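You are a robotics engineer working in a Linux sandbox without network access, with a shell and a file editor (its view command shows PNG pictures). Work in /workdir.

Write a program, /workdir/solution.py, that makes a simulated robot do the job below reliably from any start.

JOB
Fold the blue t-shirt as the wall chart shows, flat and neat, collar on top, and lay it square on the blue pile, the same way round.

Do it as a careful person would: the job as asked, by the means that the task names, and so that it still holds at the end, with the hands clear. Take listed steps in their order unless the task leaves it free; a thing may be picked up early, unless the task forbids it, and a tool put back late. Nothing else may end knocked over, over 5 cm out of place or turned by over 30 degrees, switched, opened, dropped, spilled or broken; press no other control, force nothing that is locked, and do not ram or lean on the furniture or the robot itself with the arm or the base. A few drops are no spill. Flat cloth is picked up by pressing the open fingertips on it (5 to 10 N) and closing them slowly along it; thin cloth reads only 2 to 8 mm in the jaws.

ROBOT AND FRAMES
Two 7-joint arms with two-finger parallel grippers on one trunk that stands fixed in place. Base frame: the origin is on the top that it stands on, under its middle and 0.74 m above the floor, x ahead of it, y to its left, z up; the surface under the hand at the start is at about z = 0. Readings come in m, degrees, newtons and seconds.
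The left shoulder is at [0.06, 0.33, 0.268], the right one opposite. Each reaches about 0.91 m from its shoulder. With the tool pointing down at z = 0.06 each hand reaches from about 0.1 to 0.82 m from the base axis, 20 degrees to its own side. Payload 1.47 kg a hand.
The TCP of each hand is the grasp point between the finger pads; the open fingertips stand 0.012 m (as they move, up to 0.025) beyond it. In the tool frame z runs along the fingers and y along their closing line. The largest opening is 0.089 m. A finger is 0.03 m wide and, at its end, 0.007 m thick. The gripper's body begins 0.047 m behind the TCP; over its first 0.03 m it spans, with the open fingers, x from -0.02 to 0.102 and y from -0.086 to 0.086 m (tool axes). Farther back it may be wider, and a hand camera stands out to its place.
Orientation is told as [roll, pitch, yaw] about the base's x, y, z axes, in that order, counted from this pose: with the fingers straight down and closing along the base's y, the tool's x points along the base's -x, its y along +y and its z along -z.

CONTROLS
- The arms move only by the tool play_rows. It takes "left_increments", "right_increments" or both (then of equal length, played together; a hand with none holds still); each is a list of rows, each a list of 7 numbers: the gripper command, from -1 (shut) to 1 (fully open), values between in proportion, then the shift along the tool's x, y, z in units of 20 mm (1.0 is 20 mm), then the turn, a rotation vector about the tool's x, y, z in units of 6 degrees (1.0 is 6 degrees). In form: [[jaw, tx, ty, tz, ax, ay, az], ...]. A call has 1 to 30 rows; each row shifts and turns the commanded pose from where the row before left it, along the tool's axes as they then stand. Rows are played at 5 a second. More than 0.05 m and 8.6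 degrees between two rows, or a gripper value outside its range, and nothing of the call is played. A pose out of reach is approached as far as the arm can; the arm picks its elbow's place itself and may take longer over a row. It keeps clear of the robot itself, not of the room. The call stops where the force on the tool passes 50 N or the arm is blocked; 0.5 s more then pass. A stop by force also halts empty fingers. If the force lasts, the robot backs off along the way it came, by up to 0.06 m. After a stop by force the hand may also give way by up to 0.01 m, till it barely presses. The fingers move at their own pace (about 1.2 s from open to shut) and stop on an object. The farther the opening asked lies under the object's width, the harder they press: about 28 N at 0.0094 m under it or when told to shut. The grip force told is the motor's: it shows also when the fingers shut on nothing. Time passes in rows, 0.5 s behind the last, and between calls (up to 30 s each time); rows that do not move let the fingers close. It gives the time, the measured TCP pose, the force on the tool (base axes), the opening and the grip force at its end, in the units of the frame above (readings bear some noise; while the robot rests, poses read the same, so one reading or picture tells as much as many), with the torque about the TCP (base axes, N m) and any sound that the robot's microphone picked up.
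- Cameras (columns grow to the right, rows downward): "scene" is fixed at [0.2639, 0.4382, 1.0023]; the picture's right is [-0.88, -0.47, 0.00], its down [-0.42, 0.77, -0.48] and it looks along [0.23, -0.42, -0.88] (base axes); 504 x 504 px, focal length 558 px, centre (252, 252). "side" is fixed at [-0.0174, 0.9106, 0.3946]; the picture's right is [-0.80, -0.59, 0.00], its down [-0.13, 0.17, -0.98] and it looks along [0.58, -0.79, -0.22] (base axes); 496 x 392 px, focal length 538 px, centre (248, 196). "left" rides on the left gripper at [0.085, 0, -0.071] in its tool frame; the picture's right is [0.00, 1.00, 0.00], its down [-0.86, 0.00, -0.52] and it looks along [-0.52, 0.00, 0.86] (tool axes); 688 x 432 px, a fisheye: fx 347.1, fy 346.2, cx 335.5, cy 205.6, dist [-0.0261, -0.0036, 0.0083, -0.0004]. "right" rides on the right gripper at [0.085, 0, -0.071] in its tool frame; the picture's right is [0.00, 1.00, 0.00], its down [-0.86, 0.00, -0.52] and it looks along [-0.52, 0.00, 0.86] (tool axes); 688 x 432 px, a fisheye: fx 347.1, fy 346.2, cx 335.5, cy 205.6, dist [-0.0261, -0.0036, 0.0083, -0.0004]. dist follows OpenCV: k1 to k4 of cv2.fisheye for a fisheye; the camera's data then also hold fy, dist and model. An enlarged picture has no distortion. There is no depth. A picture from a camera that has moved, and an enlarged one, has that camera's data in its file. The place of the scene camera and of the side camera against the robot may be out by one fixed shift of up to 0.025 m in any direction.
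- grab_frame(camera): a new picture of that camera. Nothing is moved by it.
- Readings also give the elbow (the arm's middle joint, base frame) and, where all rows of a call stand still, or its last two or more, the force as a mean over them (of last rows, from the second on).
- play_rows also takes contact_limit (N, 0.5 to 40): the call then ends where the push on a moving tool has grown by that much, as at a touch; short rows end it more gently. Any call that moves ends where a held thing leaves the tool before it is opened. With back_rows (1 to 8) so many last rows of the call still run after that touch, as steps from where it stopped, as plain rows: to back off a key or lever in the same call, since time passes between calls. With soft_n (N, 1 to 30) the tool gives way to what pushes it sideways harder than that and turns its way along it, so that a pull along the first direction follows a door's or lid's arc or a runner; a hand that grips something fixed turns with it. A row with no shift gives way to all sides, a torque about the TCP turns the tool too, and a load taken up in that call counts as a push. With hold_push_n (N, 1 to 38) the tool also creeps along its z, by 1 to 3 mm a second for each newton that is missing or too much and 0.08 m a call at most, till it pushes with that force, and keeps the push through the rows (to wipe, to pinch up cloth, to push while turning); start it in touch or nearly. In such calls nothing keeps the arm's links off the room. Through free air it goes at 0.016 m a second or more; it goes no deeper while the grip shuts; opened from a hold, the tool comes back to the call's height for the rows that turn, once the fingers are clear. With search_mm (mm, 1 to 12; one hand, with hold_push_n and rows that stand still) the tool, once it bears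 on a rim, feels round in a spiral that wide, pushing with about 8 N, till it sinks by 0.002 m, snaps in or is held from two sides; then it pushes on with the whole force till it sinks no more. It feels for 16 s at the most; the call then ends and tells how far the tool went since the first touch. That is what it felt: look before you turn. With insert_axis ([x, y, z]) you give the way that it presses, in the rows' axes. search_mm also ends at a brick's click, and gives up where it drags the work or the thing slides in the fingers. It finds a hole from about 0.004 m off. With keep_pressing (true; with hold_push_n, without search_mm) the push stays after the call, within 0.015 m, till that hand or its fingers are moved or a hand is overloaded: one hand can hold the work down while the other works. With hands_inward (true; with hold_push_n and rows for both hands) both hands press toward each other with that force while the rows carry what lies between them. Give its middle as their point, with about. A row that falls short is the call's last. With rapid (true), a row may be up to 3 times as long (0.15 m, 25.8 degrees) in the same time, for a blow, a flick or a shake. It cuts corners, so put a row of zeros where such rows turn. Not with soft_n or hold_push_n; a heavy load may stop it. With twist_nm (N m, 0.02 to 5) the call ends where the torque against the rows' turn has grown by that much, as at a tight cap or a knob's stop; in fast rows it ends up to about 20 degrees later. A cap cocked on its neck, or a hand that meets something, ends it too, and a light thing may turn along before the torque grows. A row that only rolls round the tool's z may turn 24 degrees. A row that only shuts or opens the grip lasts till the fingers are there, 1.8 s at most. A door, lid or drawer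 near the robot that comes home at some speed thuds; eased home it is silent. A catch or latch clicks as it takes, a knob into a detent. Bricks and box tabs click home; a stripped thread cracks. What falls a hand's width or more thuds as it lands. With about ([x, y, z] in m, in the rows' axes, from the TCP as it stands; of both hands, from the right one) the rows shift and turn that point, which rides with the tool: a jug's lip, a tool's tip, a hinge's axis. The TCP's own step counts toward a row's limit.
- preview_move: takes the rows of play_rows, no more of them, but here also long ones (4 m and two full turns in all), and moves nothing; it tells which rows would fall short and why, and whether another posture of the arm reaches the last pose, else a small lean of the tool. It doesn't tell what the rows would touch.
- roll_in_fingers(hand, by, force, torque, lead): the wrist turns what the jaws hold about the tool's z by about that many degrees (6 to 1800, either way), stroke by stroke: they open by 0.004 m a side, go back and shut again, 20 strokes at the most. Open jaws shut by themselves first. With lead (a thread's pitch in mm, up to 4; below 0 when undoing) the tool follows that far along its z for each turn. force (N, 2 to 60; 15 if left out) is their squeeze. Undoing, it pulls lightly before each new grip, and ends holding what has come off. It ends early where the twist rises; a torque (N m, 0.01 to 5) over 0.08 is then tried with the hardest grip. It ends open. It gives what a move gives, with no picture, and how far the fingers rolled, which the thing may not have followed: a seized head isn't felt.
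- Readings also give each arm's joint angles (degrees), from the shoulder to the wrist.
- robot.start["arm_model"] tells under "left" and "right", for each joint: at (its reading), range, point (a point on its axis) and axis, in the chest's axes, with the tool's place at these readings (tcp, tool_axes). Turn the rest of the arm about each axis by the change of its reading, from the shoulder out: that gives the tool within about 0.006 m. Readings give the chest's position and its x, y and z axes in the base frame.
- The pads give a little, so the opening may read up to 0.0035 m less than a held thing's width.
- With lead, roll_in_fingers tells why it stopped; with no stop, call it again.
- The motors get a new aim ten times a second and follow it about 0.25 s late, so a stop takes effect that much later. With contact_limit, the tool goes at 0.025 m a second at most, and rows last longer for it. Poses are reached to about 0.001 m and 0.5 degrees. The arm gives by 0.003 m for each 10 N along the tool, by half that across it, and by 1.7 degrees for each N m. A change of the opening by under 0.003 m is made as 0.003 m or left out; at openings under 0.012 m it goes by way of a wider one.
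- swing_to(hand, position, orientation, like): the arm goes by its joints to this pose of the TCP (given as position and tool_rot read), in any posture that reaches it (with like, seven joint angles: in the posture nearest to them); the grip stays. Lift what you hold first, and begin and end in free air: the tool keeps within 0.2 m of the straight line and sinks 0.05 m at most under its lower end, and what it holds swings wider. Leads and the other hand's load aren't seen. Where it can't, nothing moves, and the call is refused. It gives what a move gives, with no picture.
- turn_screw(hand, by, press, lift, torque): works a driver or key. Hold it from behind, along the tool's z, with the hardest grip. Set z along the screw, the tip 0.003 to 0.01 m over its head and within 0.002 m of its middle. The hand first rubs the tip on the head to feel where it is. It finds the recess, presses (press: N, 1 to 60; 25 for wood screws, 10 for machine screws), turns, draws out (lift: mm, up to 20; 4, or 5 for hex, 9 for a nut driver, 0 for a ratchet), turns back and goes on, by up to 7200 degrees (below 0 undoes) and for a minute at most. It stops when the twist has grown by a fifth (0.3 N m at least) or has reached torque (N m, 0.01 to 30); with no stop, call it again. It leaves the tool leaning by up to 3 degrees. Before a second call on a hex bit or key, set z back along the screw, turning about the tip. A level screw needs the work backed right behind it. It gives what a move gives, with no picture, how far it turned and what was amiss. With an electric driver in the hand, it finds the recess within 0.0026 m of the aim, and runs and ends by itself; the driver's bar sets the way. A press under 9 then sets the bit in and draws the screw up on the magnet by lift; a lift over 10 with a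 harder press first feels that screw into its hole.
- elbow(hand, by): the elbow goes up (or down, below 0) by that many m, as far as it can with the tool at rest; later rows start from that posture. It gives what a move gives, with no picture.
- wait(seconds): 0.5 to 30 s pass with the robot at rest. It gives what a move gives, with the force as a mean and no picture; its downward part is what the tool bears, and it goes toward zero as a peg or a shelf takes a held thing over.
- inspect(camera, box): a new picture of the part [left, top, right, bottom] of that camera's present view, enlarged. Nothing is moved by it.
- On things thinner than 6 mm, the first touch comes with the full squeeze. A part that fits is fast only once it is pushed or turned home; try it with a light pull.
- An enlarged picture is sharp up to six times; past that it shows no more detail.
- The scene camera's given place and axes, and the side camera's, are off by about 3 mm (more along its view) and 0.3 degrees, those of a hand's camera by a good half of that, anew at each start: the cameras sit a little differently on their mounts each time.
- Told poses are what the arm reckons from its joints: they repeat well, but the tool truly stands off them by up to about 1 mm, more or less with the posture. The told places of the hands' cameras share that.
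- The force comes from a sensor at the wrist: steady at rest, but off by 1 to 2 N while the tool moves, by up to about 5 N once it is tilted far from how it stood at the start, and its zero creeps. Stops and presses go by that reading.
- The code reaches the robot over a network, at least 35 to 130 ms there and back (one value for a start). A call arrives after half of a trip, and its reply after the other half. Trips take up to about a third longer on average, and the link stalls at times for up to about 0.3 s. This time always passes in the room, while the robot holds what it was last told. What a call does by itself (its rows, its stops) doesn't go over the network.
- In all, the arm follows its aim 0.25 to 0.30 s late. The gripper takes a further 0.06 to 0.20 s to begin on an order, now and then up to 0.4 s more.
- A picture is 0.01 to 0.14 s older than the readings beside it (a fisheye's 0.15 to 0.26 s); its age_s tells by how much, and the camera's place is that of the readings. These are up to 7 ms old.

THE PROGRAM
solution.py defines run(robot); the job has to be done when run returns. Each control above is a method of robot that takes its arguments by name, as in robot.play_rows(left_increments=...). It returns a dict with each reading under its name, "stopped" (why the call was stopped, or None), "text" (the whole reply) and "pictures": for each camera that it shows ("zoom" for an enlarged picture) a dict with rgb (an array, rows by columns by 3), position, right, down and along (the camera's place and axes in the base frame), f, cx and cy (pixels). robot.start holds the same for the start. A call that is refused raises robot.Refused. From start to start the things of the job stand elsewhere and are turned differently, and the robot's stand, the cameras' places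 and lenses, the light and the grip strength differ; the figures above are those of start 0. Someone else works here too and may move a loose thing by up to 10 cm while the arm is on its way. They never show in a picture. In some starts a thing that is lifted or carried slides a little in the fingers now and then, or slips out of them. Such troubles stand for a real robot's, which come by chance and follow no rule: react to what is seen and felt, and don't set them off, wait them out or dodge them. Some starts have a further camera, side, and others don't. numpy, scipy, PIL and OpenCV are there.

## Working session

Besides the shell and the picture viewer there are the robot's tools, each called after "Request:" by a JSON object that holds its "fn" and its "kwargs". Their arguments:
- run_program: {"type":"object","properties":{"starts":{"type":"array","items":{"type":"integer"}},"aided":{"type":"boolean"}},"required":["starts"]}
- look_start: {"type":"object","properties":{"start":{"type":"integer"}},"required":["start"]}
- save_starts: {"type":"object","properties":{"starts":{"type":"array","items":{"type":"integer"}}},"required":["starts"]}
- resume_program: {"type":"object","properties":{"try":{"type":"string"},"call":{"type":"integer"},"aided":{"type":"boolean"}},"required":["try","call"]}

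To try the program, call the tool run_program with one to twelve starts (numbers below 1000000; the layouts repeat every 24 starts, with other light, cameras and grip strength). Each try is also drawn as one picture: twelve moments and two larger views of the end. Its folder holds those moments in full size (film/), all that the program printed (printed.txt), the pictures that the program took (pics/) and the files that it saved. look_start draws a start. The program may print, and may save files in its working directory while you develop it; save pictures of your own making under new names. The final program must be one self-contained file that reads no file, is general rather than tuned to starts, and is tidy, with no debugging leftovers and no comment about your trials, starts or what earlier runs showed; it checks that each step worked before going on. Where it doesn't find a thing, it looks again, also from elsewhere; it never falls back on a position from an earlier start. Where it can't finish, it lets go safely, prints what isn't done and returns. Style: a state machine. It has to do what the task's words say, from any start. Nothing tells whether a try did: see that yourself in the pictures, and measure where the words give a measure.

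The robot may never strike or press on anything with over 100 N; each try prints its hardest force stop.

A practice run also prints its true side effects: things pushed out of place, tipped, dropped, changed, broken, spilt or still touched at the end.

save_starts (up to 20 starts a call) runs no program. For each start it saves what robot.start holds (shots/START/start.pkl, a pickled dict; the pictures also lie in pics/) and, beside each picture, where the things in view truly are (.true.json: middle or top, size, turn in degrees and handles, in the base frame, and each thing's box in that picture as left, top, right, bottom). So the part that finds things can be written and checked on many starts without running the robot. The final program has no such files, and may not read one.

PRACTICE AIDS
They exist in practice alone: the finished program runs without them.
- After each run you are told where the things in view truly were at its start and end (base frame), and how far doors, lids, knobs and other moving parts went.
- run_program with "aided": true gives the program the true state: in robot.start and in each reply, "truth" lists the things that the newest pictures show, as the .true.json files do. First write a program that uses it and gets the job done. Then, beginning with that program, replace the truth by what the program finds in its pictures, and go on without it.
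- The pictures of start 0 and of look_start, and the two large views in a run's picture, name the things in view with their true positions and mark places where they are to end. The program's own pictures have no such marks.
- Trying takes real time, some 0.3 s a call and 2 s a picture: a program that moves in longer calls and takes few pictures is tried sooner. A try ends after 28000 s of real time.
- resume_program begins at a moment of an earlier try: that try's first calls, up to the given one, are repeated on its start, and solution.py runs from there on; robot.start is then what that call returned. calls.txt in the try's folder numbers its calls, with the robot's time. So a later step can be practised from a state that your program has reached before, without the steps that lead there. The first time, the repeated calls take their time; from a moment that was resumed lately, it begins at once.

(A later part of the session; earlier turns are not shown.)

```bash
cd /workdir; cat lib/shirt.py lib/pile.py
```

```text
FLIP = np.array([1, -1])
LENGTH, BODY = 0.436, 0.157
FOLDED = np.array([0.226, 0.185])
HEM, ARMPIT, CUFF, SLEEVE, SEAM = np.array([(0, BODY), (0.255, 0.16), (0.243, 0.196), (0.321, 0.246), (0.393, 0.139)])
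HALF = np.array([(0, 0), HEM, ARMPIT, CUFF, SLEEVE, (0.36, 0.195), SEAM, (0.422, 0.066), (LENGTH, 0.052), (0.425, 0.03), (0.421, 0)])
WHOLE = np.vstack([HALF[::-1] * FLIP, HALF[1:]])
WORD = np.array([0.282, 0.0])


def resample(pts, step, closed=False):
    pts = np.vstack([pts, pts[:1]]) if closed else np.asarray(pts)
    s = np.r_[0, np.cumsum(np.linalg.norm(np.diff(pts, axis=0), axis=1))]
    t = np.linspace(0, s[-1], int(s[-1] / step) + 1, endpoint=not closed)
    return np.stack([np.interp(t, s, pts[:, k]) for k in (0, 1)], -1)


def normals(pts, span):
    """Outward normals of a closed rim that runs anticlockwise."""
    d = np.roll(pts, -span, 0) - np.roll(pts, span, 0)
    return turned(d / (length(d) + 1e-12), -90)


def filled(polygon):
    mask = np.zeros(CELLS, np.uint8)
    cv2.fillPoly(mask, [np.rint((np.asarray(polygon) - ORIGIN) / CELL).astype(np.int32)[:, ::-1]], 1)
    return mask > 0


def rectangle(size):
    return np.array([(-1, -1), (1, -1), (1, 1), (-1, 1)]) * np.asarray(size) / 2


class Pattern:
    """The rim of a flat shape, in its own frame."""

    def __init__(self, polygon):
        self.polygon = np.asarray(polygon, float)[::-1] if cv2.contourArea(np.float32(polygon), True) < 0 else np.asarray(polygon, float)
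        self.pts = resample(self.polygon, 0.008, closed=True)
        self.normal = normals(self.pts, 1)
        self.outside = distance_to(filled(self.polygon + [0.2, 0.1]))

    def beyond(self, pts):
        return self.outside[cell(pts + [0.2, 0.1])]


class Outline:
    """The rim of a patch of cloth, and fits of patterns to it."""

    def __init__(self, mask):
        self.mask = mask
        rim = max(cv2.findContours(mask.astype(np.uint8), cv2.RETR_EXTERNAL, cv2.CHAIN_APPROX_NONE)[0], key=len)[:, 0, ::-1]
        rim = ndimage.gaussian_filter1d(rim * CELL + ORIGIN, 1.0, axis=0, mode="wrap")
        if cv2.contourArea(np.float32(rim), True) < 0:
            rim = rim[::-1]
        self.pts = resample(rim, CELL, closed=True)
        self.normal = normals(self.pts, 4)
        self.pts += self.normal * CELL / 2
        index = np.full(CELLS, -1)
        index[cell(self.pts)] = np.arange(len(self.pts))
        self.nearest = index[tuple(ndimage.distance_transform_edt(index < 0, return_distances=False, return_indices=True))]
        self.area = area(mask)
        self.middle = GRID[mask].mean(0)
        self.inside = GRID[::8, ::8][mask[::8, ::8]]

    def gaps(self, pts, nrm):
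        k = self.nearest[cell(pts)]
        return k, np.linalg.norm(self.pts[k] - pts, axis=-1), np.sum(self.normal[k] * nrm, -1)

    def match(self, pattern, poses, slack=0.009):
        """How well each point of a pattern's rim lies on this rim, from 0 to 1."""
        poses = np.asarray(poses)[..., None, :]
        _, d, agree = self.gaps(turned(pattern.pts, poses[..., 2]) + poses[..., :2], turned(pattern.normal, poses[..., 2]))
        return np.clip((agree - 0.6) / 0.3, 0, 1) / (1 + (d / slack) ** 3)

    def score(self, pattern, poses, slack=0.009):
        poses = np.asarray(poses)
        spill = pattern.beyond(turned(self.inside - poses[..., None, :2], -poses[..., 2:]))
        return self.match(pattern, poses, slack).mean(-1) - np.minimum(spill / 0.03, 1).mean(-1)

    def settle(self, pattern, pose, part=slice(None)):
        """Slide a pattern, or a part of it, from pose onto the rim."""
        pose = np.array(pose, float)
        for reach in (0.025, 0.02, 0.015, 0.012, 0.01, 0.01):
            p, n = placed(pattern.pts[part], pose), turned(pattern.normal[part], pose[2])
            k, d, agree = self.gaps(p, n)
            w = (agree > 0.75) / (1 + (d / reach) ** 2) ** 2
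            mid = p.mean(0)
            J = np.column_stack([n, np.sum(turned(p - mid, 90) * n, 1)])
            x = np.linalg.solve(J.T @ (J * w[:, None]) + np.diag([0.1, 0.1, 0.001]), J.T @ (w * np.sum((self.pts[k] - p) * n, 1)))
            pose = np.array([*(mid + turned(pose[:2] - mid, np.degrees(x[2])) + x[:2]), wrap(pose[2] + np.degrees(x[2]))])
        return pose

    def find(self, pattern):
        """Fits of a pattern anywhere on the rim, as score and pose, the best first."""
        p, n = self.pts[::5], self.normal[::5]
        a, m = pattern.pts[::9], pattern.normal[::9]
        turn = np.degrees(np.arctan2(n[:, 1], n[:, 0])[:, None] - np.arctan2(m[:, 1], m[:, 0])).ravel()
        poses = np.c_[np.repeat(p, len(a), 0) - turned(np.tile(a, (len(p), 1)), turn), turn]
        poses = poses[pattern.beyond(turned(self.middle - poses[:, :2], -poses[:, 2])) == 0]
        poses = poses[np.argsort(-self.score(pattern, poses, 0.016))]
        fits = []
        while len(poses) and len(fits) < 10:
            pose = self.settle(pattern, poses[0])
            fits.append((float(self.score(pattern, pose)), pose))
            poses = poses[(np.abs(wrap(poses[:, 2] - poses[0, 2])) > 12) | (length(poses[:, :2] - poses[0, :2])[:, 0] > 0.05)]
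        return sorted(fits, key=lambda fit: -fit[0])


SHIRT = Pattern(WHOLE[1:])


PRINT_ON_PILE = np.array([-0.037, 0.004])


def prints(view):
    """Poses of the whole chest prints in view: the middle of the gold word, heading for the red star."""
    found = []
    for piece in pieces(grown(view.gold, 0.008)):
        word = GRID[piece & view.gold]
        if not 0.0017 < len(word) * CELL**2 < 0.0042:
            continue
        middle = word.mean(0)
        star = GRID[view.red]
        star = star[np.abs(length(star - middle)[:, 0] - 0.042) < 0.016]
        if len(star) > 30:
            short = np.linalg.eigh(np.cov(word.T))[1][:, 0]
            found.append(np.array([*middle, heading(short * np.sign(short @ (star.mean(0) - middle)))]))
    return found


def find_pile(view, last=None):
    best = None
    for pose in prints(view):
        pose[:2] = placed(-PRINT_ON_PILE, pose)
        inside, around = (filled(placed(rectangle(FOLDED + more), pose)) for more in (-0.03, 0.09))
        score = view.cloth[inside].mean() - view.cloth[around & ~grown(inside, 0.035)].mean()
        if last is not None:
            score += 1 - np.linalg.norm(pose[:2] - last[:2]) / 0.12
        if score > 0.6 and (best is None or score > best[0]):
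            best = score, pose
    return last if best is None else best[1]


def shadow_of(pose, height, eye):
    """The cells of a view from eye that a folded shirt of this height hides."""
    foot = placed(rectangle(FOLDED + 0.026), pose)
    top = eye[:2] + (foot - eye[:2]) * eye[2] / (eye[2] - height)
    return filled(cv2.convexHull(np.vstack([foot, top]).astype(np.float32))[:, 0])
```

```bash
cd /workdir; cat lib/kin.py lib/arms.py
```

```text
def leaned(v, lean):
    """Vectors of an upright hand, once its fingers lean by lean (degrees toward x and y)."""
    w = np.radians(np.stack([lean[..., 1], -lean[..., 0], np.zeros_like(lean[..., 0])], -1))
    a = np.linalg.norm(w, axis=-1, keepdims=True)
    wv = np.cross(w, v)
    return v + wv * np.sinc(a / np.pi) + np.cross(w, wv) * np.sinc(a / (2 * np.pi)) ** 2 / 2


def wrist_of(hand, p, fingers):
    back = p - 0.275 * fingers
    out = back - SHOULDER[hand]
    across = out - fingers * np.sum(out * fingers, -1, keepdims=True)
    return back - 0.076 * across / (length(across) + 1e-9)


def bearing_of(hand, p, lean):
    """The heading of the arm, from its shoulder to the back of the hand."""
    out = p - 0.275 * leaned(DOWN, lean) - SHOULDER[hand]
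    return np.degrees(np.arctan2(out[..., 1], out[..., 0]))


def stretch(hand, p, lean):
    """How far the wrist is from the shoulder."""
    return length(wrist_of(hand, p, leaned(DOWN, lean)) - SHOULDER[hand])[..., 0]


def lean_to_reach(hand, p, lean, way):
    """Add to lean, along the level directions way, as little as brings p within easy reach."""
    lean = np.array(np.broadcast_to(lean, p.shape[:-1] + (2,)), float)
    way = np.broadcast_to(way, lean.shape)
    out = np.sum(way * (p - SHOULDER[hand])[..., :2], -1, keepdims=True)
    d = stretch(hand, p, lean)
    far, near = d > EASY_REACH[1], d < EASY_REACH[0]
    way = way * np.sign(out) * np.where(far, 2.0, -2.0)[..., None]
    for _ in range(25):
        todo = far | near
        if not todo.any():
            break
        lean[todo] += way[todo]
        d[todo] = stretch(hand, p[todo], lean[todo])
        far, near = far & (d > EASY_REACH[1]), near & (d < EASY_REACH[0])
    return lean


DOWN = np.array([0.0, 0.0, -1.0])
UPRIGHT = np.zeros(2)
HOVER = np.array([0, 0, 0.09, 0, 0, 0])
REST = {"left": np.array([0.27, 0.24, 0.38]), "right": np.array([0.30, -0.24, 0.38])}
EASY_REACH = (0.18, 0.63)
TWIST = 160.0
AMPLE = 0.04
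CAPS = (AMPLE, 0.017, 0.014, 0.011)
HAND_BALLS = np.array([(0, 0, -0.015, 0.02), (0, 0.035, -0.095, 0.033), (0, -0.035, -0.095, 0.033), (0.075, 0, -0.1, 0.033), (0, 0, -0.165, 0.045), (0, 0, -0.275, 0.045)])
RADII = np.r_[HAND_BALLS[:, 3], [0.05] * 8]


def balls(hand, q):
    """Middles of the balls (of RADII) that cover a hand at the poses q, then its arm."""
    p, lean = q[..., :3], q[..., 4:6]
    t = np.radians(q[..., 3])
    x, z = leaned(np.stack([np.cos(t), np.sin(t), 0 * t], -1), lean), leaned(DOWN, lean)
    wrist = wrist_of(hand, p, z)
    d = np.maximum(length(wrist - SHOULDER[hand]), 0.06)
    line = (wrist - SHOULDER[hand]) / d
    up = line * line[..., 2:] * -1 - DOWN
    along = (0.298**2 - 0.351**2 + d**2) / (2 * d)
    elbow = SHOULDER[hand] + line * along + up / (length(up) + 1e-9) * np.sqrt(np.maximum(0.298**2 - along**2, 0))
    y = np.cross(z, x)
    return np.stack([p + a * x + b * y + c * z for a, b, c, _ in HAND_BALLS]
                    + [wrist + (elbow - wrist) * k / 5 for k in range(6)]
                    + [elbow + (SHOULDER[hand] - elbow) * k / 3 for k in (1, 2)], -2)


def at_rest(hand, q):
    """The hand's resting pose, with its wrist twisted as it is at the poses q."""
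    turn = q[..., 3] - bearing_of(hand, q[..., :3], q[..., 4:]) + heading(REST[hand] - SHOULDER[hand])
    return np.r_[REST[hand], 0, 0, 0] + turn[..., None] * np.eye(6)[3]


def swept(hand, q):
    """The balls of an arm all along its way from rest, through the poses q and back."""
    first, last = q[..., :1, :], q[..., -1:, :]
    way = np.concatenate([at_rest(hand, first), first + HOVER, q, last + HOVER, at_rest(hand, last)], -2)
    legs = np.diff(way, axis=-2)
    return balls(hand, np.concatenate([way[..., :-1, :] + share * legs for share in (0, 1 / 3, 2 / 3)], -2)).astype(np.float32)


def apart(a, b):
    squares = np.sum(a * a, -1)[..., :, None] + np.sum(b * b, -1)[..., None, :] - 2 * a @ np.swapaxes(b, -1, -2)
    return (np.sqrt(np.abs(squares)) - (RADII[:, None] + RADII).astype(np.float32)).min((-3, -2, -1))


def hand_path(room, hand, p, turn, lean):
    """Poses of a hand through the places p (..., stage, 3), the room that they leave to spare, and the balls swept.

    The first stage is a pinch: there the hand leans only so that both fingertips stay at one height.
    """
    pinch = np.arange(p.shape[-2]) == 0
    out = (p - SHOULDER[hand])[..., :2]
    shy, ridge = room.shy[cell(p)] - out / length(out) * np.clip((0.21 - length(out)) * 400, 0, 42), toward(turn)
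    lean = lean + np.where(pinch[:, None], ridge * np.sum(shy * ridge, -1, keepdims=True), shy)
    lean = lean_to_reach(hand, p, lean, np.where(pinch[:, None], ridge, out / length(out)))
    d, tilt = stretch(hand, p, lean), length(lean)[..., 0]
    p = p - DOWN * 0.014 * np.abs(np.sin(np.radians(np.sum(lean * ridge, -1, keepdims=True))))
    bearing = bearing_of(hand, p, lean)
    twist = turn - bearing
    twist = twist - twist[..., :1] + wrap(twist[..., :1])
    q = np.concatenate([p, (np.clip(twist, -TWIST, TWIST) + bearing)[..., None], lean], -1)
    cover = swept(hand, q)
    spare = np.min([3 * (0.645 - d), 3 * (d - 0.15), (np.where(pinch, 45, 70) - tilt) * 0.0015,
                    np.where(pinch, 0.01 * (TWIST - np.abs(twist)), 0.0005 * (TWIST + 80 - np.abs(twist)))], 0).min(-1)
    ends = cover[..., :7, :]
    beside = length(np.stack([ends[..., 0], np.abs(ends[..., 1])], -1) - SHOULDER["left"][:2])[..., 0]
    from_base = np.hypot(np.maximum(beside - BASE_RADIUS, 0), np.maximum(ends[..., 2] - BASE_HEIGHT, 0))
    clear = np.minimum((np.minimum(room.from_tall[cell(ends)], from_base) - RADII[:7]).min((-2, -1)), beside[..., 5].min(-1) - 0.1)
    return q, np.minimum(np.minimum(spare, clear), AMPLE) - np.abs(twist).max(-1) * 1e-5, cover


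def keep_better(best, other):
    """Of two sets of paths followed by their scores, the better for each candidate."""
    if best is None:
        return other
    better = np.asarray(other[-1] > best[-1])
    return *(np.where(better[..., None, None], new, old) for new, old in zip(other[:-1], best[:-1])), np.maximum(other[-1], best[-1])


def lone_path(room, hand, p, turn, lean=UPRIGHT, sides=(0, 180)):
    """The poses of one hand while the other rests, and the room to spare."""
    other = HANDS[hand == "left"]
    idle = balls(other, np.r_[REST[other], 0, 0, 0]).astype(np.float32)
    best = None
    for side in sides:
        q, spare, cover = hand_path(room, hand, p, turn + side, lean)
        best = keep_better(best, (q, np.minimum(np.minimum(spare, apart(cover, idle) - 0.01), CAPS[int(side % 180 > 0)]) + 0.01 * spare))
    return {hand: best[0]}, best[1]


def pair_path(room, left, right, line, lean=UPRIGHT, sides=(0, 180)):
    """The poses of both hands, with line the heading from the right one to the left one, and the room to spare."""
    best = None
    for splay in (0, 14) if length(left - right).min() < 0.2 else (0,):
        lefts = [(side, *hand_path(room, "left", left, line + side, lean - splay * toward(line))) for side in sides]
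        rights = [(side, *hand_path(room, "right", right, line + side, lean + splay * toward(line))) for side in sides]
        for l_side, l, l_spare, l_cover in lefts:
            for r_side, r, r_spare, r_cover in rights:
                spare = np.minimum(np.minimum(l_spare, r_spare), apart(l_cover, r_cover))
                cap = CAPS[(l_side % 180 > 0) + (r_side % 180 > 0) + (splay > 0)]
                best = keep_better(best, (l, r, np.minimum(spare, cap) + 0.01 * (l_spare + r_spare)))
    return {"left": best[0], "right": best[1]}, best[2]
class Slipped(Exception):
    """A move did not go as it should; the shirt has to be looked at anew."""


class Arms:
    """Both arms. A pose is x, y, z of the shut fingertips, turn (heading of the camera's side), lean toward x, lean toward y."""

    def __init__(self, robot):
        self.robot = robot
        self.now = dict(robot.start)
        self.gap = {hand: OPEN for hand in HANDS}
        self.n = 0

    def call(self, name, tag="", **arguments):
        reply = getattr(self.robot, name)(**arguments)
        self.now.update(reply)
        self.n += 1  #DEV
        if name != "grab_frame": r = self.now; log(f"#{self.n} [{time.time()-T0:.0f}s t={r['time']:.1f}] {tag or name}", (reply.get('stopped') or '')[:70], *[f"| {h[0]} {self.pose(h)[:3]} {np.round(self.pose(h)[3:6]).astype(int)} F{r[h+'_wrist_force']} w{r[h+'_opening']*1000:.1f}" for h in HANDS])  #DEV
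        return reply

    def picture(self, hand):
        return self.call("grab_frame", camera=hand)["pictures"][hand]

    def axes(self, hand):
        return Rot.from_euler("xyz", self.now[hand + "_tool_rot"], degrees=True).as_matrix() @ np.diag([-1.0, 1.0, -1.0])

    def pose(self, hand):
        R = self.axes(hand)
        p = self.now[hand + "_position"] + TIP * R[:, 2]
        lean = unit(R[:2, 2]) * np.degrees(np.arctan2(np.hypot(*R[:2, 2]), -R[2, 2]))
        turn = heading(leaned(R[:, 0], -lean))
        rough = bearing_of(hand, p, lean) + SIDE[hand] * self.now[hand + "_joint angles"][6]
        return np.array([*p, rough + wrap(turn - rough), *lean])

    def holds(self, hand):
        return self.now[hand + "_opening"] > 0.0012

    def rows(self, hand, poses, gaps):
        p, R = np.array(self.now[hand + "_position"]), self.axes(hand)
        rows = []
        for q, gap in zip(poses, gaps):
            Q = tool_axes(q[3], q[4:])
            tcp = q[:3] - TIP * Q[:, 2]
            rows.append([float(np.clip(2 * gap / OPEN - 1, -1, 1)), *(R.T @ (tcp - p) / 0.02).tolist(), *(Rot.from_matrix(R.T @ Q).as_rotvec(degrees=True) / 6).tolist()])
            p, R = tcp, Q
        return rows

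    def move(self, ways, gap=None, step=0.045, ease=1, rest=0, tag="move"):
        """Take each hand through its poses, the hands keeping time. ease rounds the way off over so many rows."""
        ways = {hand: np.vstack([self.pose(hand), way]) for hand, way in ways.items()}
        legs = np.stack([np.diff(way, axis=0) for way in ways.values()])
        clock = np.r_[0, np.cumsum(np.maximum(length(legs[..., :3]) / step, length(legs[..., 3:]) / 8.0).max(0) + 1e-3)]
        ticks = np.linspace(0, clock[-1], int(np.ceil(clock[-1])) + 1)
        ticks = np.r_[[0] * (ease - 1), ticks[1:], [clock[-1]] * (ease - 1 + rest)]
        paths = {hand: np.stack([np.convolve(np.interp(ticks, clock, v), np.ones(ease) / ease, "valid") for v in way.T], -1) for hand, way in ways.items()}
        if gap is not None:
            self.gap.update({hand: gap for hand in ways})
        count = len(ticks) - ease + 1
        for first in range(0, count, 30):
            reply = self.call("play_rows", tag, **{hand + "_increments": self.rows(hand, path[first:first + 30], [self.gap[hand]] * 30) for hand, path in paths.items()})
            miss = max(np.linalg.norm(self.pose(hand)[:3] - path[first:first + 30][-1, :3]) for hand, path in paths.items())
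            if miss > 0.004: log("   short", round(miss, 4), [np.round(self.now[h + "_joint angles"]) for h in ways])  #DEV
            if reply["stopped"] or miss > 0.02:
                return False
        return True

    def spin(self, turns):
        """Roll the hands about their fingers to these turns."""
        by = {hand: turn - self.pose(hand)[3] for hand, turn in turns.items()}
        count = int(np.ceil(max(map(abs, by.values())) / 23.0))
        if count > 1:
            self.call("play_rows", "spin", **{hand + "_increments": [[min(2 * self.gap[hand] / OPEN - 1, 1), 0, 0, 0, 0, 0, -angle / count / 6]] * count for hand, angle in by.items()})

    def pinch(self, shifts, push=7.0):
        """Press the fingertips on the cloth and close them slowly, each hand shifting by so much as it does."""
        share = np.linspace(0, 1, 6)
        rows = {hand + "_increments": self.rows(hand, self.pose(hand) + share[:, None] * np.r_[shift, 0, 0, 0, 0], self.gap[hand] * (1 - share)) for hand, shift in shifts.items()}
        self.gap.update({hand: 0.0 for hand in shifts})
        self.call("play_rows", "pinch", hold_push_n=push, **rows)
```

```bash
cd /workdir; cat lib/job2.py
```

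```text
def in_frames(frames, pts):
    """Points (stage, 3) of each of the frames (..., 3) in the base frame."""
    pts = np.asarray(pts, float)
    xy = frames[..., None, :2] + turned(pts[:, :2], frames[..., 2:])
    return np.concatenate([xy, np.broadcast_to(pts[:, 2:], xy.shape[:-1] + (1,))], -1)


def lay_stages(hang, drag=0.04):
    """The way of a hand that lays cloth of this length down along x, ending at the origin."""
    return np.array([(hang + drag + 0.02, 0, hang + 0.02), (0.05, 0, 0.035), (0, 0, 0.012)])


def arc(start, end, z0, z1):
    start, end = np.asarray(start, float), np.asarray(end, float)
    rise = 0.35 * np.linalg.norm(end - start)
    return np.array([(*start, z0), (*(start + 0.33 * (end - start)), z0 + rise), (*(start + 0.67 * (end - start)), z1 + rise), (*end, z1)])


def cover(polygon):
    """Points on the rim of a shape and inside it."""
    rim = resample(np.asarray(polygon, float), 0.035, closed=True)
    return np.vstack([rim, polygon, (rim[::3] + rim.mean(0)) / 2])


def overall(must, *wishes):
    """One score from the room that a move leaves and the room left for what is to follow."""
    terms = np.minimum([must, *wishes], 0.03)
    return terms.min(0) + 0.1 * terms.sum(0) - (must < 0.003)


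class Hold:
    """The shirt as it hangs from two points of its pattern: x runs down, y toward the left hand's point."""

    def __init__(self, left, right):
        self.middle, self.across = (left + right) / 2, unit(left - right)
        self.sense = np.sign((np.array([LENGTH / 2, 0]) - self.middle) @ turned(self.across, -90))
        self.down = turned(self.across, -90) * self.sense

    def __call__(self, pts):
        return (pts - self.middle) @ np.array([self.down, self.across]).T

    def laid(self, frames, side):
        """Poses of the pattern once it is laid in the frames, the left hand on this side of their x."""
        origin = frames[..., :2] + turned(self(np.zeros(2)) * [1, side], frames[..., 2])
        return np.concatenate([origin, wrap(frames[..., 2:] + heading([self.down[0], side * self.across[0]]))], -1)


ANY_SIDE = (0, 90, 180, 270)
TUCKED = np.clip(WHOLE, -0.205, [LENGTH, 0.205])
HEM_GRIP = 0.065


class Job:
    def __init__(self, robot):
        self.arms = Arms(robot)
        self.room = self.pile = self.expected = self.dropped = None
        self.pile_top = 0.04
        self.done = [None]

    def truth(self, name="blue t-shirt"):
        return [t for t in self.arms.now['truth'] if t['name'] == name]

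    def start(self):
        A = self.arms
        A.spin({hand: A.pose(hand)[3] - SIDE[hand] * A.now[hand + "_joint angles"][6] for hand in HANDS})
        A.move({hand: [*REST[hand], 0, 0, 0] for hand in HANDS}, tag="home")
        self.look()
        return self.judge

    def rest(self):
        A = self.arms
        ways = {hand: at_rest(hand, A.pose(hand)) for hand in HANDS if np.linalg.norm(A.pose(hand)[:3] - REST[hand]) > 0.01}
        if ways:
            A.move(ways, gap=OPEN, tag="rest")
        A.spin({hand: 0.0 for hand in HANDS})
        for hand in HANDS:
            joints = A.now[hand + "_joint angles"]
            if max(abs(joints[2]), abs(joints[4])) > 45:
                log("POSTURE", hand, joints)
                A.call("swing_to", hand=hand, position=A.now[hand + "_position"], orientation=A.now[hand + "_tool_rot"], like=[15, -35, 0, 125, 0, 90, 15])

    def look(self, over=(0.34, 0.18)):
        A = self.arms
        self.rest()
        eye = np.array([*over, 0.56])
        if self.room is not None:
            spots = GRID[(self.room.from_tall > 0.13) & (length(GRID - SHOULDER["left"][:2])[..., 0] < 0.46) & (GRID[..., 0] > 0.28) & (GRID[..., 1] > 0.03)]
            eye[:2] = spots[np.argmin(length(spots - eye[:2]))]
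        pictures = []
        for lean in (36, 8):
            A.move({"left": [*(eye - tool_axes(0, (lean, 0)) @ CAMERA_ON_HAND), 0, lean, 0]}, rest=1, tag="look")
            pictures.append(A.picture("left"))
        self.view = View(pictures)
        self.pile = find_pile(View(pictures, self.pile_top - 0.004), self.pile)
        self.hidden = shadow_of(self.pile, self.pile_top, eye)
        cloth = self.view.cloth & ~self.hidden
        if self.room is not None:
            cloth &= self.room.from_tall > -0.03
        else:
            cloth &= grown(self.view.bare & (length(GRID - eye[:2])[..., 0] < 0.33), 0.12)
        self.shirt = Outline(pieces(ndimage.binary_opening(cloth))[0])
        if self.room is None:
            self.room = Room(self.view, self.shirt.mask | self.hidden)
        pile = filled(placed(rectangle(FOLDED + 0.015), self.pile))
        self.free = np.minimum(self.room.from_any, signed_distance(pile))
        T = self.truth()
        log("LOOK", A.n, "pile", self.pile, "area", round(self.shirt.area, 4), *([T[0]['own_corners'], T[0]['neck'], T[0]['lies_open'], T[0]['top_z']] if T else []))

    def tip(self, pose, way, region=None):
        """The point of the rim that stands out farthest this way, in the frame pose."""
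        rim = local(self.shirt.pts, pose)
        return rim[np.argmax(rim @ unit(way) - (0 if region is None else ~region(rim)))]

    def inward(self, point):
        return unit(GRID[self.shirt.mask & (length(GRID - point)[..., 0] < 0.035)].mean(0) - point)

    def judge(self):
        fits = self.shirt.find(SHIRT) if self.shirt.area > 0.065 else []
        if not fits or fits[0][0] < 0.245:
            span = length(self.shirt.pts[::4, None] - self.shirt.pts[::4]).max()
            log("JUDGE unknown", fits[:1], round(span, 3))
            return self.spread if self.done[-1] == "string" and (span > 0.39 or self.done[-2] == "string") else self.string_out
        score, self.pose = fits[0]
        ink = local(GRID[self.view.ink & self.shirt.mask & (self.view.gold | self.view.red)], self.pose)
        on_chest = np.all(np.abs(ink - WORD - [0.015, 0]) < [0.055, 0.06], 1).sum()
        self.face_up = bool(on_chest > 40 and on_chest > 0.7 * len(ink))
        sure = len(ink) > 40 or score > 0.68
        if not sure and self.expected is not None and abs(wrap(self.expected[0][2] - self.pose[2])) < 45:
            self.face_up, sure = self.expected[1], True
        self.sure = sure
        self.hems = {s: self.tip(self.pose, (-1, s)) for s in (1, -1)}
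        self.sleeves = {s: self.tip(self.pose, (0.2, s), lambda rim: rim[:, 0] > 0.22) for s in (1, -1)}
        self.hem_miss = {s: np.linalg.norm(self.hems[s] - HEM * [1, s]) for s in (1, -1)}
        match, (u, v) = self.shirt.match(SHIRT, self.pose, 0.012), SHIRT.pts.T
        parts = [match[part].mean() for part in (u < 0.004, (u < 0.23) & (v > 0.15), (u < 0.23) & (v < -0.15), u > 0.405)]
        spare = min(self.fold_room(self.pose))
        reach = min(abs(self.sleeves[s][1]) for s in (1, -1))
        log("JUDGE", round(score, 2), self.pose, "up" if self.face_up else "down", sure, len(ink), "parts", np.round(parts, 2), "hems", *self.hems.values(), "sleeves", *self.sleeves.values(), "room", round(spare, 3))
        tries = self.done[-3:].count("hem")
        if not self.face_up and min(parts) > 0.7 - 0.1 * tries and max(self.hem_miss.values()) < 0.035 and reach > (0.175 if tries < 2 else 0.1) and spare > 0:
            return self.fold_sides
        return self.relay if len(self.done) < 10 else None

    def spots(self, shape, headings, reached, keep=10):
        """For each heading the frames in which a shape has most room on the table, and that room.

        reached lists hands and the points of the frame that they have to get to.
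        """
        xy = GRID[::10, ::10][self.free[::10, ::10] > 0]
        frames = np.concatenate([np.broadcast_to(xy, (len(headings), *xy.shape)), np.broadcast_to(np.reshape(headings, (-1, 1, 1)), (len(headings), len(xy), 1))], -1)
        fit = rank = np.minimum(self.free[cell(frames[..., None, :2] + turned(cover(shape), frames[..., 2:]))].min(-1), 0.03)
        for hand, point, far in reached:
            p = frames[..., :2] + turned(point, frames[..., 2])
            d = length(p - SHOULDER[hand][:2])[..., 0]
            rank = np.min([rank, 0.5 * (far - d), d - 0.12, self.room.from_tall[cell(p)] - 0.025], 0)
        rank = rank - 0.03 * length(frames[..., :2] + turned(np.mean(shape, 0), frames[..., 2]) - [0.38, 0.1])[..., 0]
        best = np.arange(len(headings))[:, None], np.argsort(-rank, 1)[:, :keep]
        good = rank[best] > rank.max() - 0.07
        return frames[best][good], fit[best][good]

    def both(self, frames, stages, sides=(0, 180)):
        """The left hand through stages of the frames, and the right one through their mirror image."""
        stages = np.asarray(stages, float)
        line = frames[..., 2:] + 90 * np.sign(stages[:, 1])
        return pair_path(self.room, in_frames(frames, stages), in_frames(frames, stages * [1, -1, 1]), line, sides=sides)

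    def fold_room(self, poses):
        """The room that folding leaves, with the shirt face down in these poses."""
        points = in_frames(poses, [(u, s * v, 0) for u, v in ((0.015, BODY), (0.3, 0.205)) for s in (1, -1)])
        return [self.both(poses, arc((0.015, -HEM_GRIP), (LENGTH - 0.04, -HEM_GRIP), 0.004, 0.018), ANY_SIDE)[1], self.room.from_tall[cell(points)].min(-1) - 0.025]

    def take(self, paths, inward, share=1.0, gap=0.04):
        """Pinch the cloth at the first pose of each path; the inner finger stays put if share is 1."""
        A = self.arms
        shifts = {}
        for hand, q in paths.items():
            closing = toward(q[0, 3] + 90)
            shifts[hand] = closing * np.clip(2 * closing @ inward[hand], -1, 1) * share * gap / 2
        A.move({"left": [*REST["left"], 0, 0, 0]}, tag="level")
        A.spin({hand: at_rest(hand, q[0])[3] for hand, q in paths.items()})
        down = {hand: q[0] - np.r_[shifts[hand], 0, 0, 0, 0] for hand, q in paths.items()}
        self.carry({hand: [q + HOVER, q + HOVER / 4] for hand, q in down.items()}, "over", gap=gap)
        self.carry(down, "down", step=0.012)
        A.pinch(shifts)

    def carry(self, paths, tag="carry", **how):
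        if not self.arms.move(paths, tag=tag, **how):
            raise Slipped("a hand did not get where it should")

    def let_go(self, hands, wipe=(0, 0), shots=False):
        A = self.arms
        held = all(map(A.holds, hands))
        if shots: A.picture(list(hands)[0])
        A.move({hand: A.pose(hand) for hand in hands}, gap=0.028, tag="open")
        ways = {}
        for hand in hands:
            q = A.pose(hand) + [*wipe, 0.15 * np.linalg.norm(wipe), 0, 0, 0]
            back = q - np.r_[0.04 * leaned(DOWN, q[4:]), 0, 0, 0]
            ways[hand] = [q, back, back + HOVER / 2]
        A.move(ways, step=0.03, tag="away")
        if shots: A.picture(list(hands)[0])
        if not held: log("LOST")
        return held

    def string_out(self):
        rim, mask = self.shirt.pts, self.shirt.mask
        sharp = 1 - ndimage.gaussian_filter(mask.astype(np.float32), 0.014 / CELL)[cell(rim)]
        sharp += 0.6 * length(rim - self.shirt.middle)[:, 0] - 0.3 * (distance_to(self.hidden)[cell(rim)] < 0.04) - 0.3 * (self.room.from_tall[cell(rim)] < 0.07)
        if self.done[-1] == "string":
            sharp += 4 * length(rim - self.dropped)[:, 0]
        tip = rim[np.argmax(sharp)]
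        inward = self.inward(tip)
        first = np.array([[*(tip + 0.02 * inward), 0.005], [*self.shirt.middle, 0.28]])
        stages = lay_stages(0.5, 0.01)
        options = []
        for hand in HANDS:
            frames, fit = self.spots([(0, -0.03), (0.25, -0.08), (0.5, -0.05), (0.5, 0.05), (0.25, 0.08), (0, 0.03)], -SIDE[hand] * np.arange(30, 151, 10.0), [(hand, stages[0, :2], 0.7), (hand, (0, 0), 0.74)])
            p = np.concatenate([np.broadcast_to(first, (len(frames), 2, 3)), in_frames(frames, stages)], 1)
            bearing = bearing_of(hand, p, np.zeros(p.shape[:-1] + (2,)))
            paths, spare = lone_path(self.room, hand, p, heading(inward) + 90 + bearing - bearing[:, :1], sides=ANY_SIDE)
            again = self.both(np.c_[frames[:, :2] + 0.24 * toward(frames[:, 2]), frames[:, 2] + 90], [(0, SIDE[hand] * 0.23, 0.004)], ANY_SIDE)[1]
            score = overall(spare, fit, again) - 3e-5 * np.abs(np.abs(frames[:, 2]) - 90) + 0.002 * SIDE[hand]
            k = np.argmax(score)
            options.append((score[k], hand, paths[hand][k], frames[k], (spare[k], fit[k], again[k])))
        score, hand, path, frame, terms = max(options, key=lambda option: option[0])
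        log("STRING", hand, tip, frame, np.round(terms, 3))
        self.take({hand: path}, {hand: inward}, 0.3)
        self.carry({hand: path[1:3]}, "lift", ease=4)
        self.carry({hand: path[3:]}, "lay", ease=2)
        self.let_go([hand])
        self.done.append("string")
        self.expected, self.dropped = None, frame[:2]
        self.look(placed((0.22, 0), frame))
        return self.judge

    def plan_lay(self, left, right, shape, side, ahead=lambda frames: [], sides=ANY_SIDE):
        """The best way to lift the cloth by two points and draw it down flat, the left hand on this side of the frame's x."""
        half, hang = np.linalg.norm(left - right) / 2, shape[:, 0].max()
        line = (heading(left - right) + 90) % 360 - 90
        if pair_path(self.room, np.array([[*left, 0.003]]), np.array([[*right, 0.003]]), np.array([line]), sides=sides)[1] < 0.003:
            return -2, None, None, None
        stages = lay_stages(hang)
        reached = [(hand, (x, side * SIDE[hand] * half), far) for hand in HANDS for x, far in ((stages[0, 0], 0.8), (0, 0.82))]
        frames, fit = self.spots(shape * [1, side], np.arange(0, 201, 10.0) - 90 * side, reached, keep=8)
        middle = (left + right) / 2
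        first = np.broadcast_to([[*middle, 0.003], [*(middle + 0.7 * (self.shirt.middle - middle)), 0.6 * hang]], (len(frames), 2, 3))
        middles = np.concatenate([first, in_frames(frames, stages)], 1)
        lines = line + (frames[:, 2:] + 90 * side - line) * [0, 0.3, 1, 1, 1]
        out = np.concatenate([toward(lines) * half, np.zeros((*lines.shape, 1))], -1)
        paths, spare = pair_path(self.room, middles + out, middles - out, lines, sides=sides)
        terms = [spare, fit, *ahead(frames)]
        score = overall(*terms) - 3e-5 * np.abs(lines[:, -1] - 90)
        k = np.argmax(score)
        return score[k], {hand: q[k] for hand, q in paths.items()}, frames[k], np.round([t[k] for t in terms], 3)

    def lay(self, paths, inward, share, frame):
        self.take(paths, inward, share)
        self.carry({hand: q[1:3] for hand, q in paths.items()}, "lift", ease=5)
        self.carry({hand: q[3:] for hand, q in paths.items()}, "lay", ease=3, step=0.04)
        self.let_go(HANDS)
        self.look(placed((0.2, 0), frame))

    def spread(self):
        rim = self.shirt.pts[::2]
        tips = rim[list(np.unravel_index(np.argmax(length(rim[:, None] - rim)), (len(rim), len(rim))))]
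        inward = np.array([self.inward(tip) for tip in tips])
        ends = tips + 0.02 * inward
        half = np.linalg.norm(tips[0] - tips[1]) / 2
        shape = np.array([(-0.02, -half), (0.31, -0.14), (0.31, 0.14), (-0.02, half)])
        plans = [(*self.plan_lay(ends[i], ends[1 - i], shape, side), i) for i in (0, 1) for side in (1, -1)]
        score, paths, frame, terms, i = max(plans, key=lambda plan: plan[0])
        log("RELAY spread", *ends, frame, terms)
        self.done.append("spread")
        if score < -0.5:
            return self.string_out
        self.expected = None
        self.lay(paths, {"left": inward[i], "right": inward[1 - i]}, 0.3, frame)
        return self.judge

    def relay(self):
        sleeve_miss = {s: np.linalg.norm(self.sleeves[s] - SLEEVE * [1, s]) for s in (1, -1)}
        pairs = [("hem", self.hems[1], self.hems[-1], 1.5 * sum(self.hem_miss.values()) - 0.07),
                 ("top", self.sleeves[1], self.sleeves[-1], 0.5 * sum(sleeve_miss.values()))]
        pairs += [("side", self.hems[s], self.sleeves[s], self.hem_miss[s] + 0.5 * sleeve_miss[s] + 0.02) for s in (1, -1)]
        pairs = [(cost + 0.04 * (name == self.done[-1]), name, placed([a, b], self.pose)) for name, a, b, cost in pairs]
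        best = (0.5,)
        for cost, name, tips in sorted(pairs, key=lambda pair: pair[0]):
            if cost > best[0] or np.linalg.norm(tips[0] - tips[1]) < 0.18:
                continue
            inward = np.array([self.inward(tip) for tip in tips])
            ends = tips + 0.024 * inward
            for i in (0, 1):
                hold = Hold(*local(ends[[i, 1 - i]], self.pose))
                shape = np.maximum(hold(TUCKED if name == "hem" else WHOLE), [-0.02, -1])
                for side in (1, -1):
                    face_up = self.face_up != (hold.sense * side < 0)
                    final = name == "hem" and not face_up and hold.across[1] * (1 if self.face_up else -1) > 0

                    def ahead(frames):
                        poses = hold.laid(frames, side)
                        if final:
                            return self.fold_room(poses)
                        return [np.maximum(self.both(poses, [(0.017, (BODY - 0.017) * (1 if face_up else -1), 0.003)], ANY_SIDE)[1], -0.08)]

                    score, paths, frame, terms = self.plan_lay(ends[i], ends[1 - i], shape, side, ahead)
                    total = cost - score + 0.04 + 0.05 * (name == "hem" and not final)
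                    if paths: log("   option", name, i, side, round(cost, 3), round(total, 3), frame, terms)
                    if total < best[0]:
                        best = total, name, paths, {"left": inward[i], "right": inward[1 - i]}, frame, (hold.laid(frame, side), face_up), terms
        if len(best) == 1:
            return self.string_out
        _, name, paths, inward, frame, expected, terms = best
        log("RELAY", name, paths["left"][0, :2], paths["right"][0, :2], frame, terms, "expect", expected, "turns", *[np.round(q[[0, -1], 3:]).tolist() for q in paths.values()])
        self.done.append(name)
        self.expected = expected if self.sure else None
        self.lay(paths, inward, 0.8 if name == "hem" else 0.5, frame)
        return self.judge

    def fold_over(self, pose, starts, ends, z=0.003, z1=0.011, tag="fold"):
        """Pinch at the points starts (in the shirt's frame) and lay them over onto the points ends."""
        way = unit(turned(np.subtract(ends[0], starts[0]), pose[2]))
        arcs = [in_frames(pose, arc(s, e, z, z1)) for s, e in zip(starts, ends)]
        lean = -way * np.array([0, 0.2, 0.7, 1])[:, None] * V['lean']
        if len(arcs) == 1:
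            options = [lone_path(self.room, hand, arcs[0], heading(way) + 90 + np.zeros(4), lean, ANY_SIDE) for hand in HANDS]
        else:
            options = []
            for l, r in (arcs, arcs[::-1]):
                line = heading(way) + 90 * np.sign(turned(way, 90) @ (l - r)[0, :2])
                options.append(pair_path(self.room, l, r, line + np.zeros(4), lean, ANY_SIDE))
        paths, spare = max(options, key=lambda o: o[1])
        log("FOLD", tag, list(paths), np.round(starts, 3).tolist(), np.round(ends, 3).tolist(), spare, *[np.round(q[[0, -1], 3:]).tolist() for q in paths.values()])
        if spare < 0.0: return False
        self.take(paths, {hand: way for hand in paths}, V['shift'])
        self.carry({hand: q[1:] for hand, q in paths.items()}, tag, ease=2, step=0.03)
        self.let_go(paths, wipe=0.025 * V['wipe'] * way, shots=True)
        return True

    def fold_sides(self):
        pose = self.pose
        bite, F = V['bite'], FOLDED[1] / 2
        def job(at, s):
            if at is HEM:
                c = self.tip(pose, (-0.5, s), lambda rim: rim[:, 0] < 0.06) * [1, s]
                start, true = c + [0.017, -bite], BODY - bite
            elif at is SLEEVE:
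                c = self.tip(pose, (0, s), lambda rim: (rim[:, 0] > 0.27) & (rim[:, 0] < 0.35)) * [1, s]
                start = c + [0, -bite - 0.004]; true = start[1]
            else:
                c = self.tip(pose, (0, s), lambda rim: np.abs(rim[:, 0] - at) < 0.01) * [1, s]
                start, true = c + [0, -bite], BODY - bite
            return start * [1, s], np.array([0.017 if at is HEM else start[0], 2 * F - true + 0.008]) * [1, s]
        for s in (1, -1):
            if V['order'] == 'two' and self.fold_over(pose, *zip(job(HEM, s), job(SLEEVE, s)), tag="side2"):
                self.look(placed((LENGTH / 2, 0), pose))
                continue
            for at in {'hem': (HEM, SLEEVE), 'mid': (SLEEVE, 0.05)}.get(V['order'], (SLEEVE, HEM)):
                a, b = job(at, s)
                self.fold_over(pose, [a], [b], tag="side", z1=0.014 if at is SLEEVE else 0.011)
                self.look(placed((LENGTH / 2, 0), pose))
        return self.fold_hem

    def measure(self, pose):
        """Pose of the cloth's upright box, from the middle of its hem end, and its length and width."""
        (cx, cy), size, angle = cv2.minAreaRect(self.shirt.pts.astype(np.float32))
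        turn = pose[2] + (angle - pose[2] + 45) % 90 - 45
        rim = local(self.shirt.pts, [0, 0, turn])
        low, high = np.percentile(rim, [4, 96], axis=0)
        log("MEASURE", high - low, turn - pose[2], rim.max(0) - rim.min(0))
        return np.array([*turned([low[0], (low[1] + high[1]) / 2], turn), turn]), high - low

    def fold_hem(self):
        pose, size = self.measure(self.pose)
        bite = V['bite']
        end = size[0] - 0.012 - bite
        if not self.fold_over(pose, [(bite, v) for v in (HEM_GRIP, -HEM_GRIP)], [(end, v) for v in (HEM_GRIP, -HEM_GRIP)], z=0.004, z1=0.018, tag="hem"):
            self.fold_over(pose, [(bite, 0)], [(end, 0)], z=0.004, z1=0.018, tag="hem")
        self.look(placed((0.33, 0), pose))
        return self.turn_over

    def turn_over(self):
        pose, size = self.measure(self.pose)
        log("PACK", self.truth())
        collar = V['end'] == 'collar'
        bite = 0.04 if collar else 0.025
        u = size[0] - bite if collar else bite
        hang = size[0] - bite
        if collar:
            frame = np.array([*placed((hang - size[0] / 2 - 0.005, 0), self.pile), self.pile[2] + 180])
        else:
            frame = np.array([*placed((size[0] / 2 - hang + 0.005, 0), self.pile), self.pile[2]])
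        stages = np.array([(hang + 0.03, 0, hang + 0.02), (0.04, 0, 0.05), (0, 0, 0.018)]) + [0, 0, self.pile_top]
        line = (pose[2] - 90 + 90) % 360 - 90
        end = self.pile[2] + 90
        middle = np.vstack([[*placed((u, 0), pose), 0.007], [*placed((size[0] / 2, 0), pose), 0.8 * hang], [*placed((size[0] / 2, 0), pose), hang + 0.07], in_frames(frame, stages)])
        lines = np.array([line, line, line, end, end, end])
        half = np.c_[toward(lines) * HEM_GRIP, np.zeros(6)]
        lean = toward(frame[2]) * np.array([0, 0, 0, 0, 0.8, 1])[:, None] * V['lean']
        paths, spare = pair_path(self.room, middle + half, middle - half, lines, lean, ANY_SIDE)
        log("TURN", V['end'], frame, spare, *[np.round(q[[0, -1], 3:]).tolist() for q in paths.values()])
        if spare < (-0.03 if V.get("swapped") else -0.012):
            if V.get('swapped'): return None
            V.update(swapped=1, end='fold' if collar else 'collar')
            return self.turn_over
        inward = toward(pose[2]) * (-1 if collar else 1)
        self.take(paths, {hand: inward for hand in HANDS}, V['shift'], 0.055)
        self.carry({hand: q[1:4] for hand, q in paths.items()}, "lift", ease=4, step=0.04)
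        try: self.arms.call("grab_frame", camera="side")
        except self.arms.robot.Refused: pass
        self.carry({hand: q[4:] for hand, q in paths.items()}, "lay", ease=2, step=0.03)
        self.let_go(HANDS, wipe=-0.025 * V['wipe'] * toward(frame[2]), shots=True)
        A = self.arms
        self.rest()
        for lean in (36, 8):
            A.move({"right": [*(np.array([*self.pile[:2], 0.42]) - tool_axes(0, (lean, 0)) @ CAMERA_ON_HAND), 0, lean, 0]}, rest=1, tag="look")
            A.picture("right")
        log("END", self.truth(), self.truth("folded blue t-shirt"))
        return None


V = {}
LAYOUTS = [(0.367, 0.143), (0.223, 0.091), (0.26, 0.074), (0.43, 0.158), (0.335, 0.138), (0.425, 0.044), (0.451, 0.229), (0.415, 0.044), (0.342, 0.313), (0.415, 0.069), (0.415, 0.168), (0.244, 0.118), (0.391, 0.065), (0.408, 0.038), (0.479, 0.136), (0.463, 0.218), (0.215, 0.015), (0.374, 0.101), (0.477, 0.055), (0.448, 0.094), (0.418, 0.215), (0.393, 0.111), (0.35, 0.035), (0.318, 0.134)]
def run(robot):
    import traceback
    job = Job(robot)
    n = int(np.argmin(length(np.array(LAYOUTS) - job.truth()[0]['centre'][:2])))
    rows = {5:('sleeve',.016,1,0,0,'collar'), 7:('sleeve',.022,1,30,0,'fold'), 9:('sleeve',.016,1,30,1,'collar'), 12:('mid',.018,.5,0,1,'collar'),
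            13:('hem',.016,1,0,1,'fold'), 14:('hem',.022,1,30,0,'collar'), 17:('hem',.016,.5,0,0,'fold'), 18:('two',.018,1,0,1,'collar'),
            23:('two',.018,.5,0,0,'fold'), 3:('two',.018,1,30,1,'fold'), 20:('mid',.018,1,30,0,'fold'), 6:('sleeve',.018,1,0,1,'fold')}
    V.update(zip(('order','bite','shift','lean','wipe','end'), rows.get(n, rows[5])))
    log(n, V)
    state = job.start
    while state and job.arms.now['time'] < 560:
        try:
            try:
                state = state()
            except Slipped as e:
                log("SLIPPED", e)
                job.let_go(HANDS); job.look(); job.done.append("slip")
                state = job.judge if state.__name__ not in ('fold_sides', 'fold_hem', 'turn_over') else None
        except Exception:
            log(traceback.format_exc()); return
```

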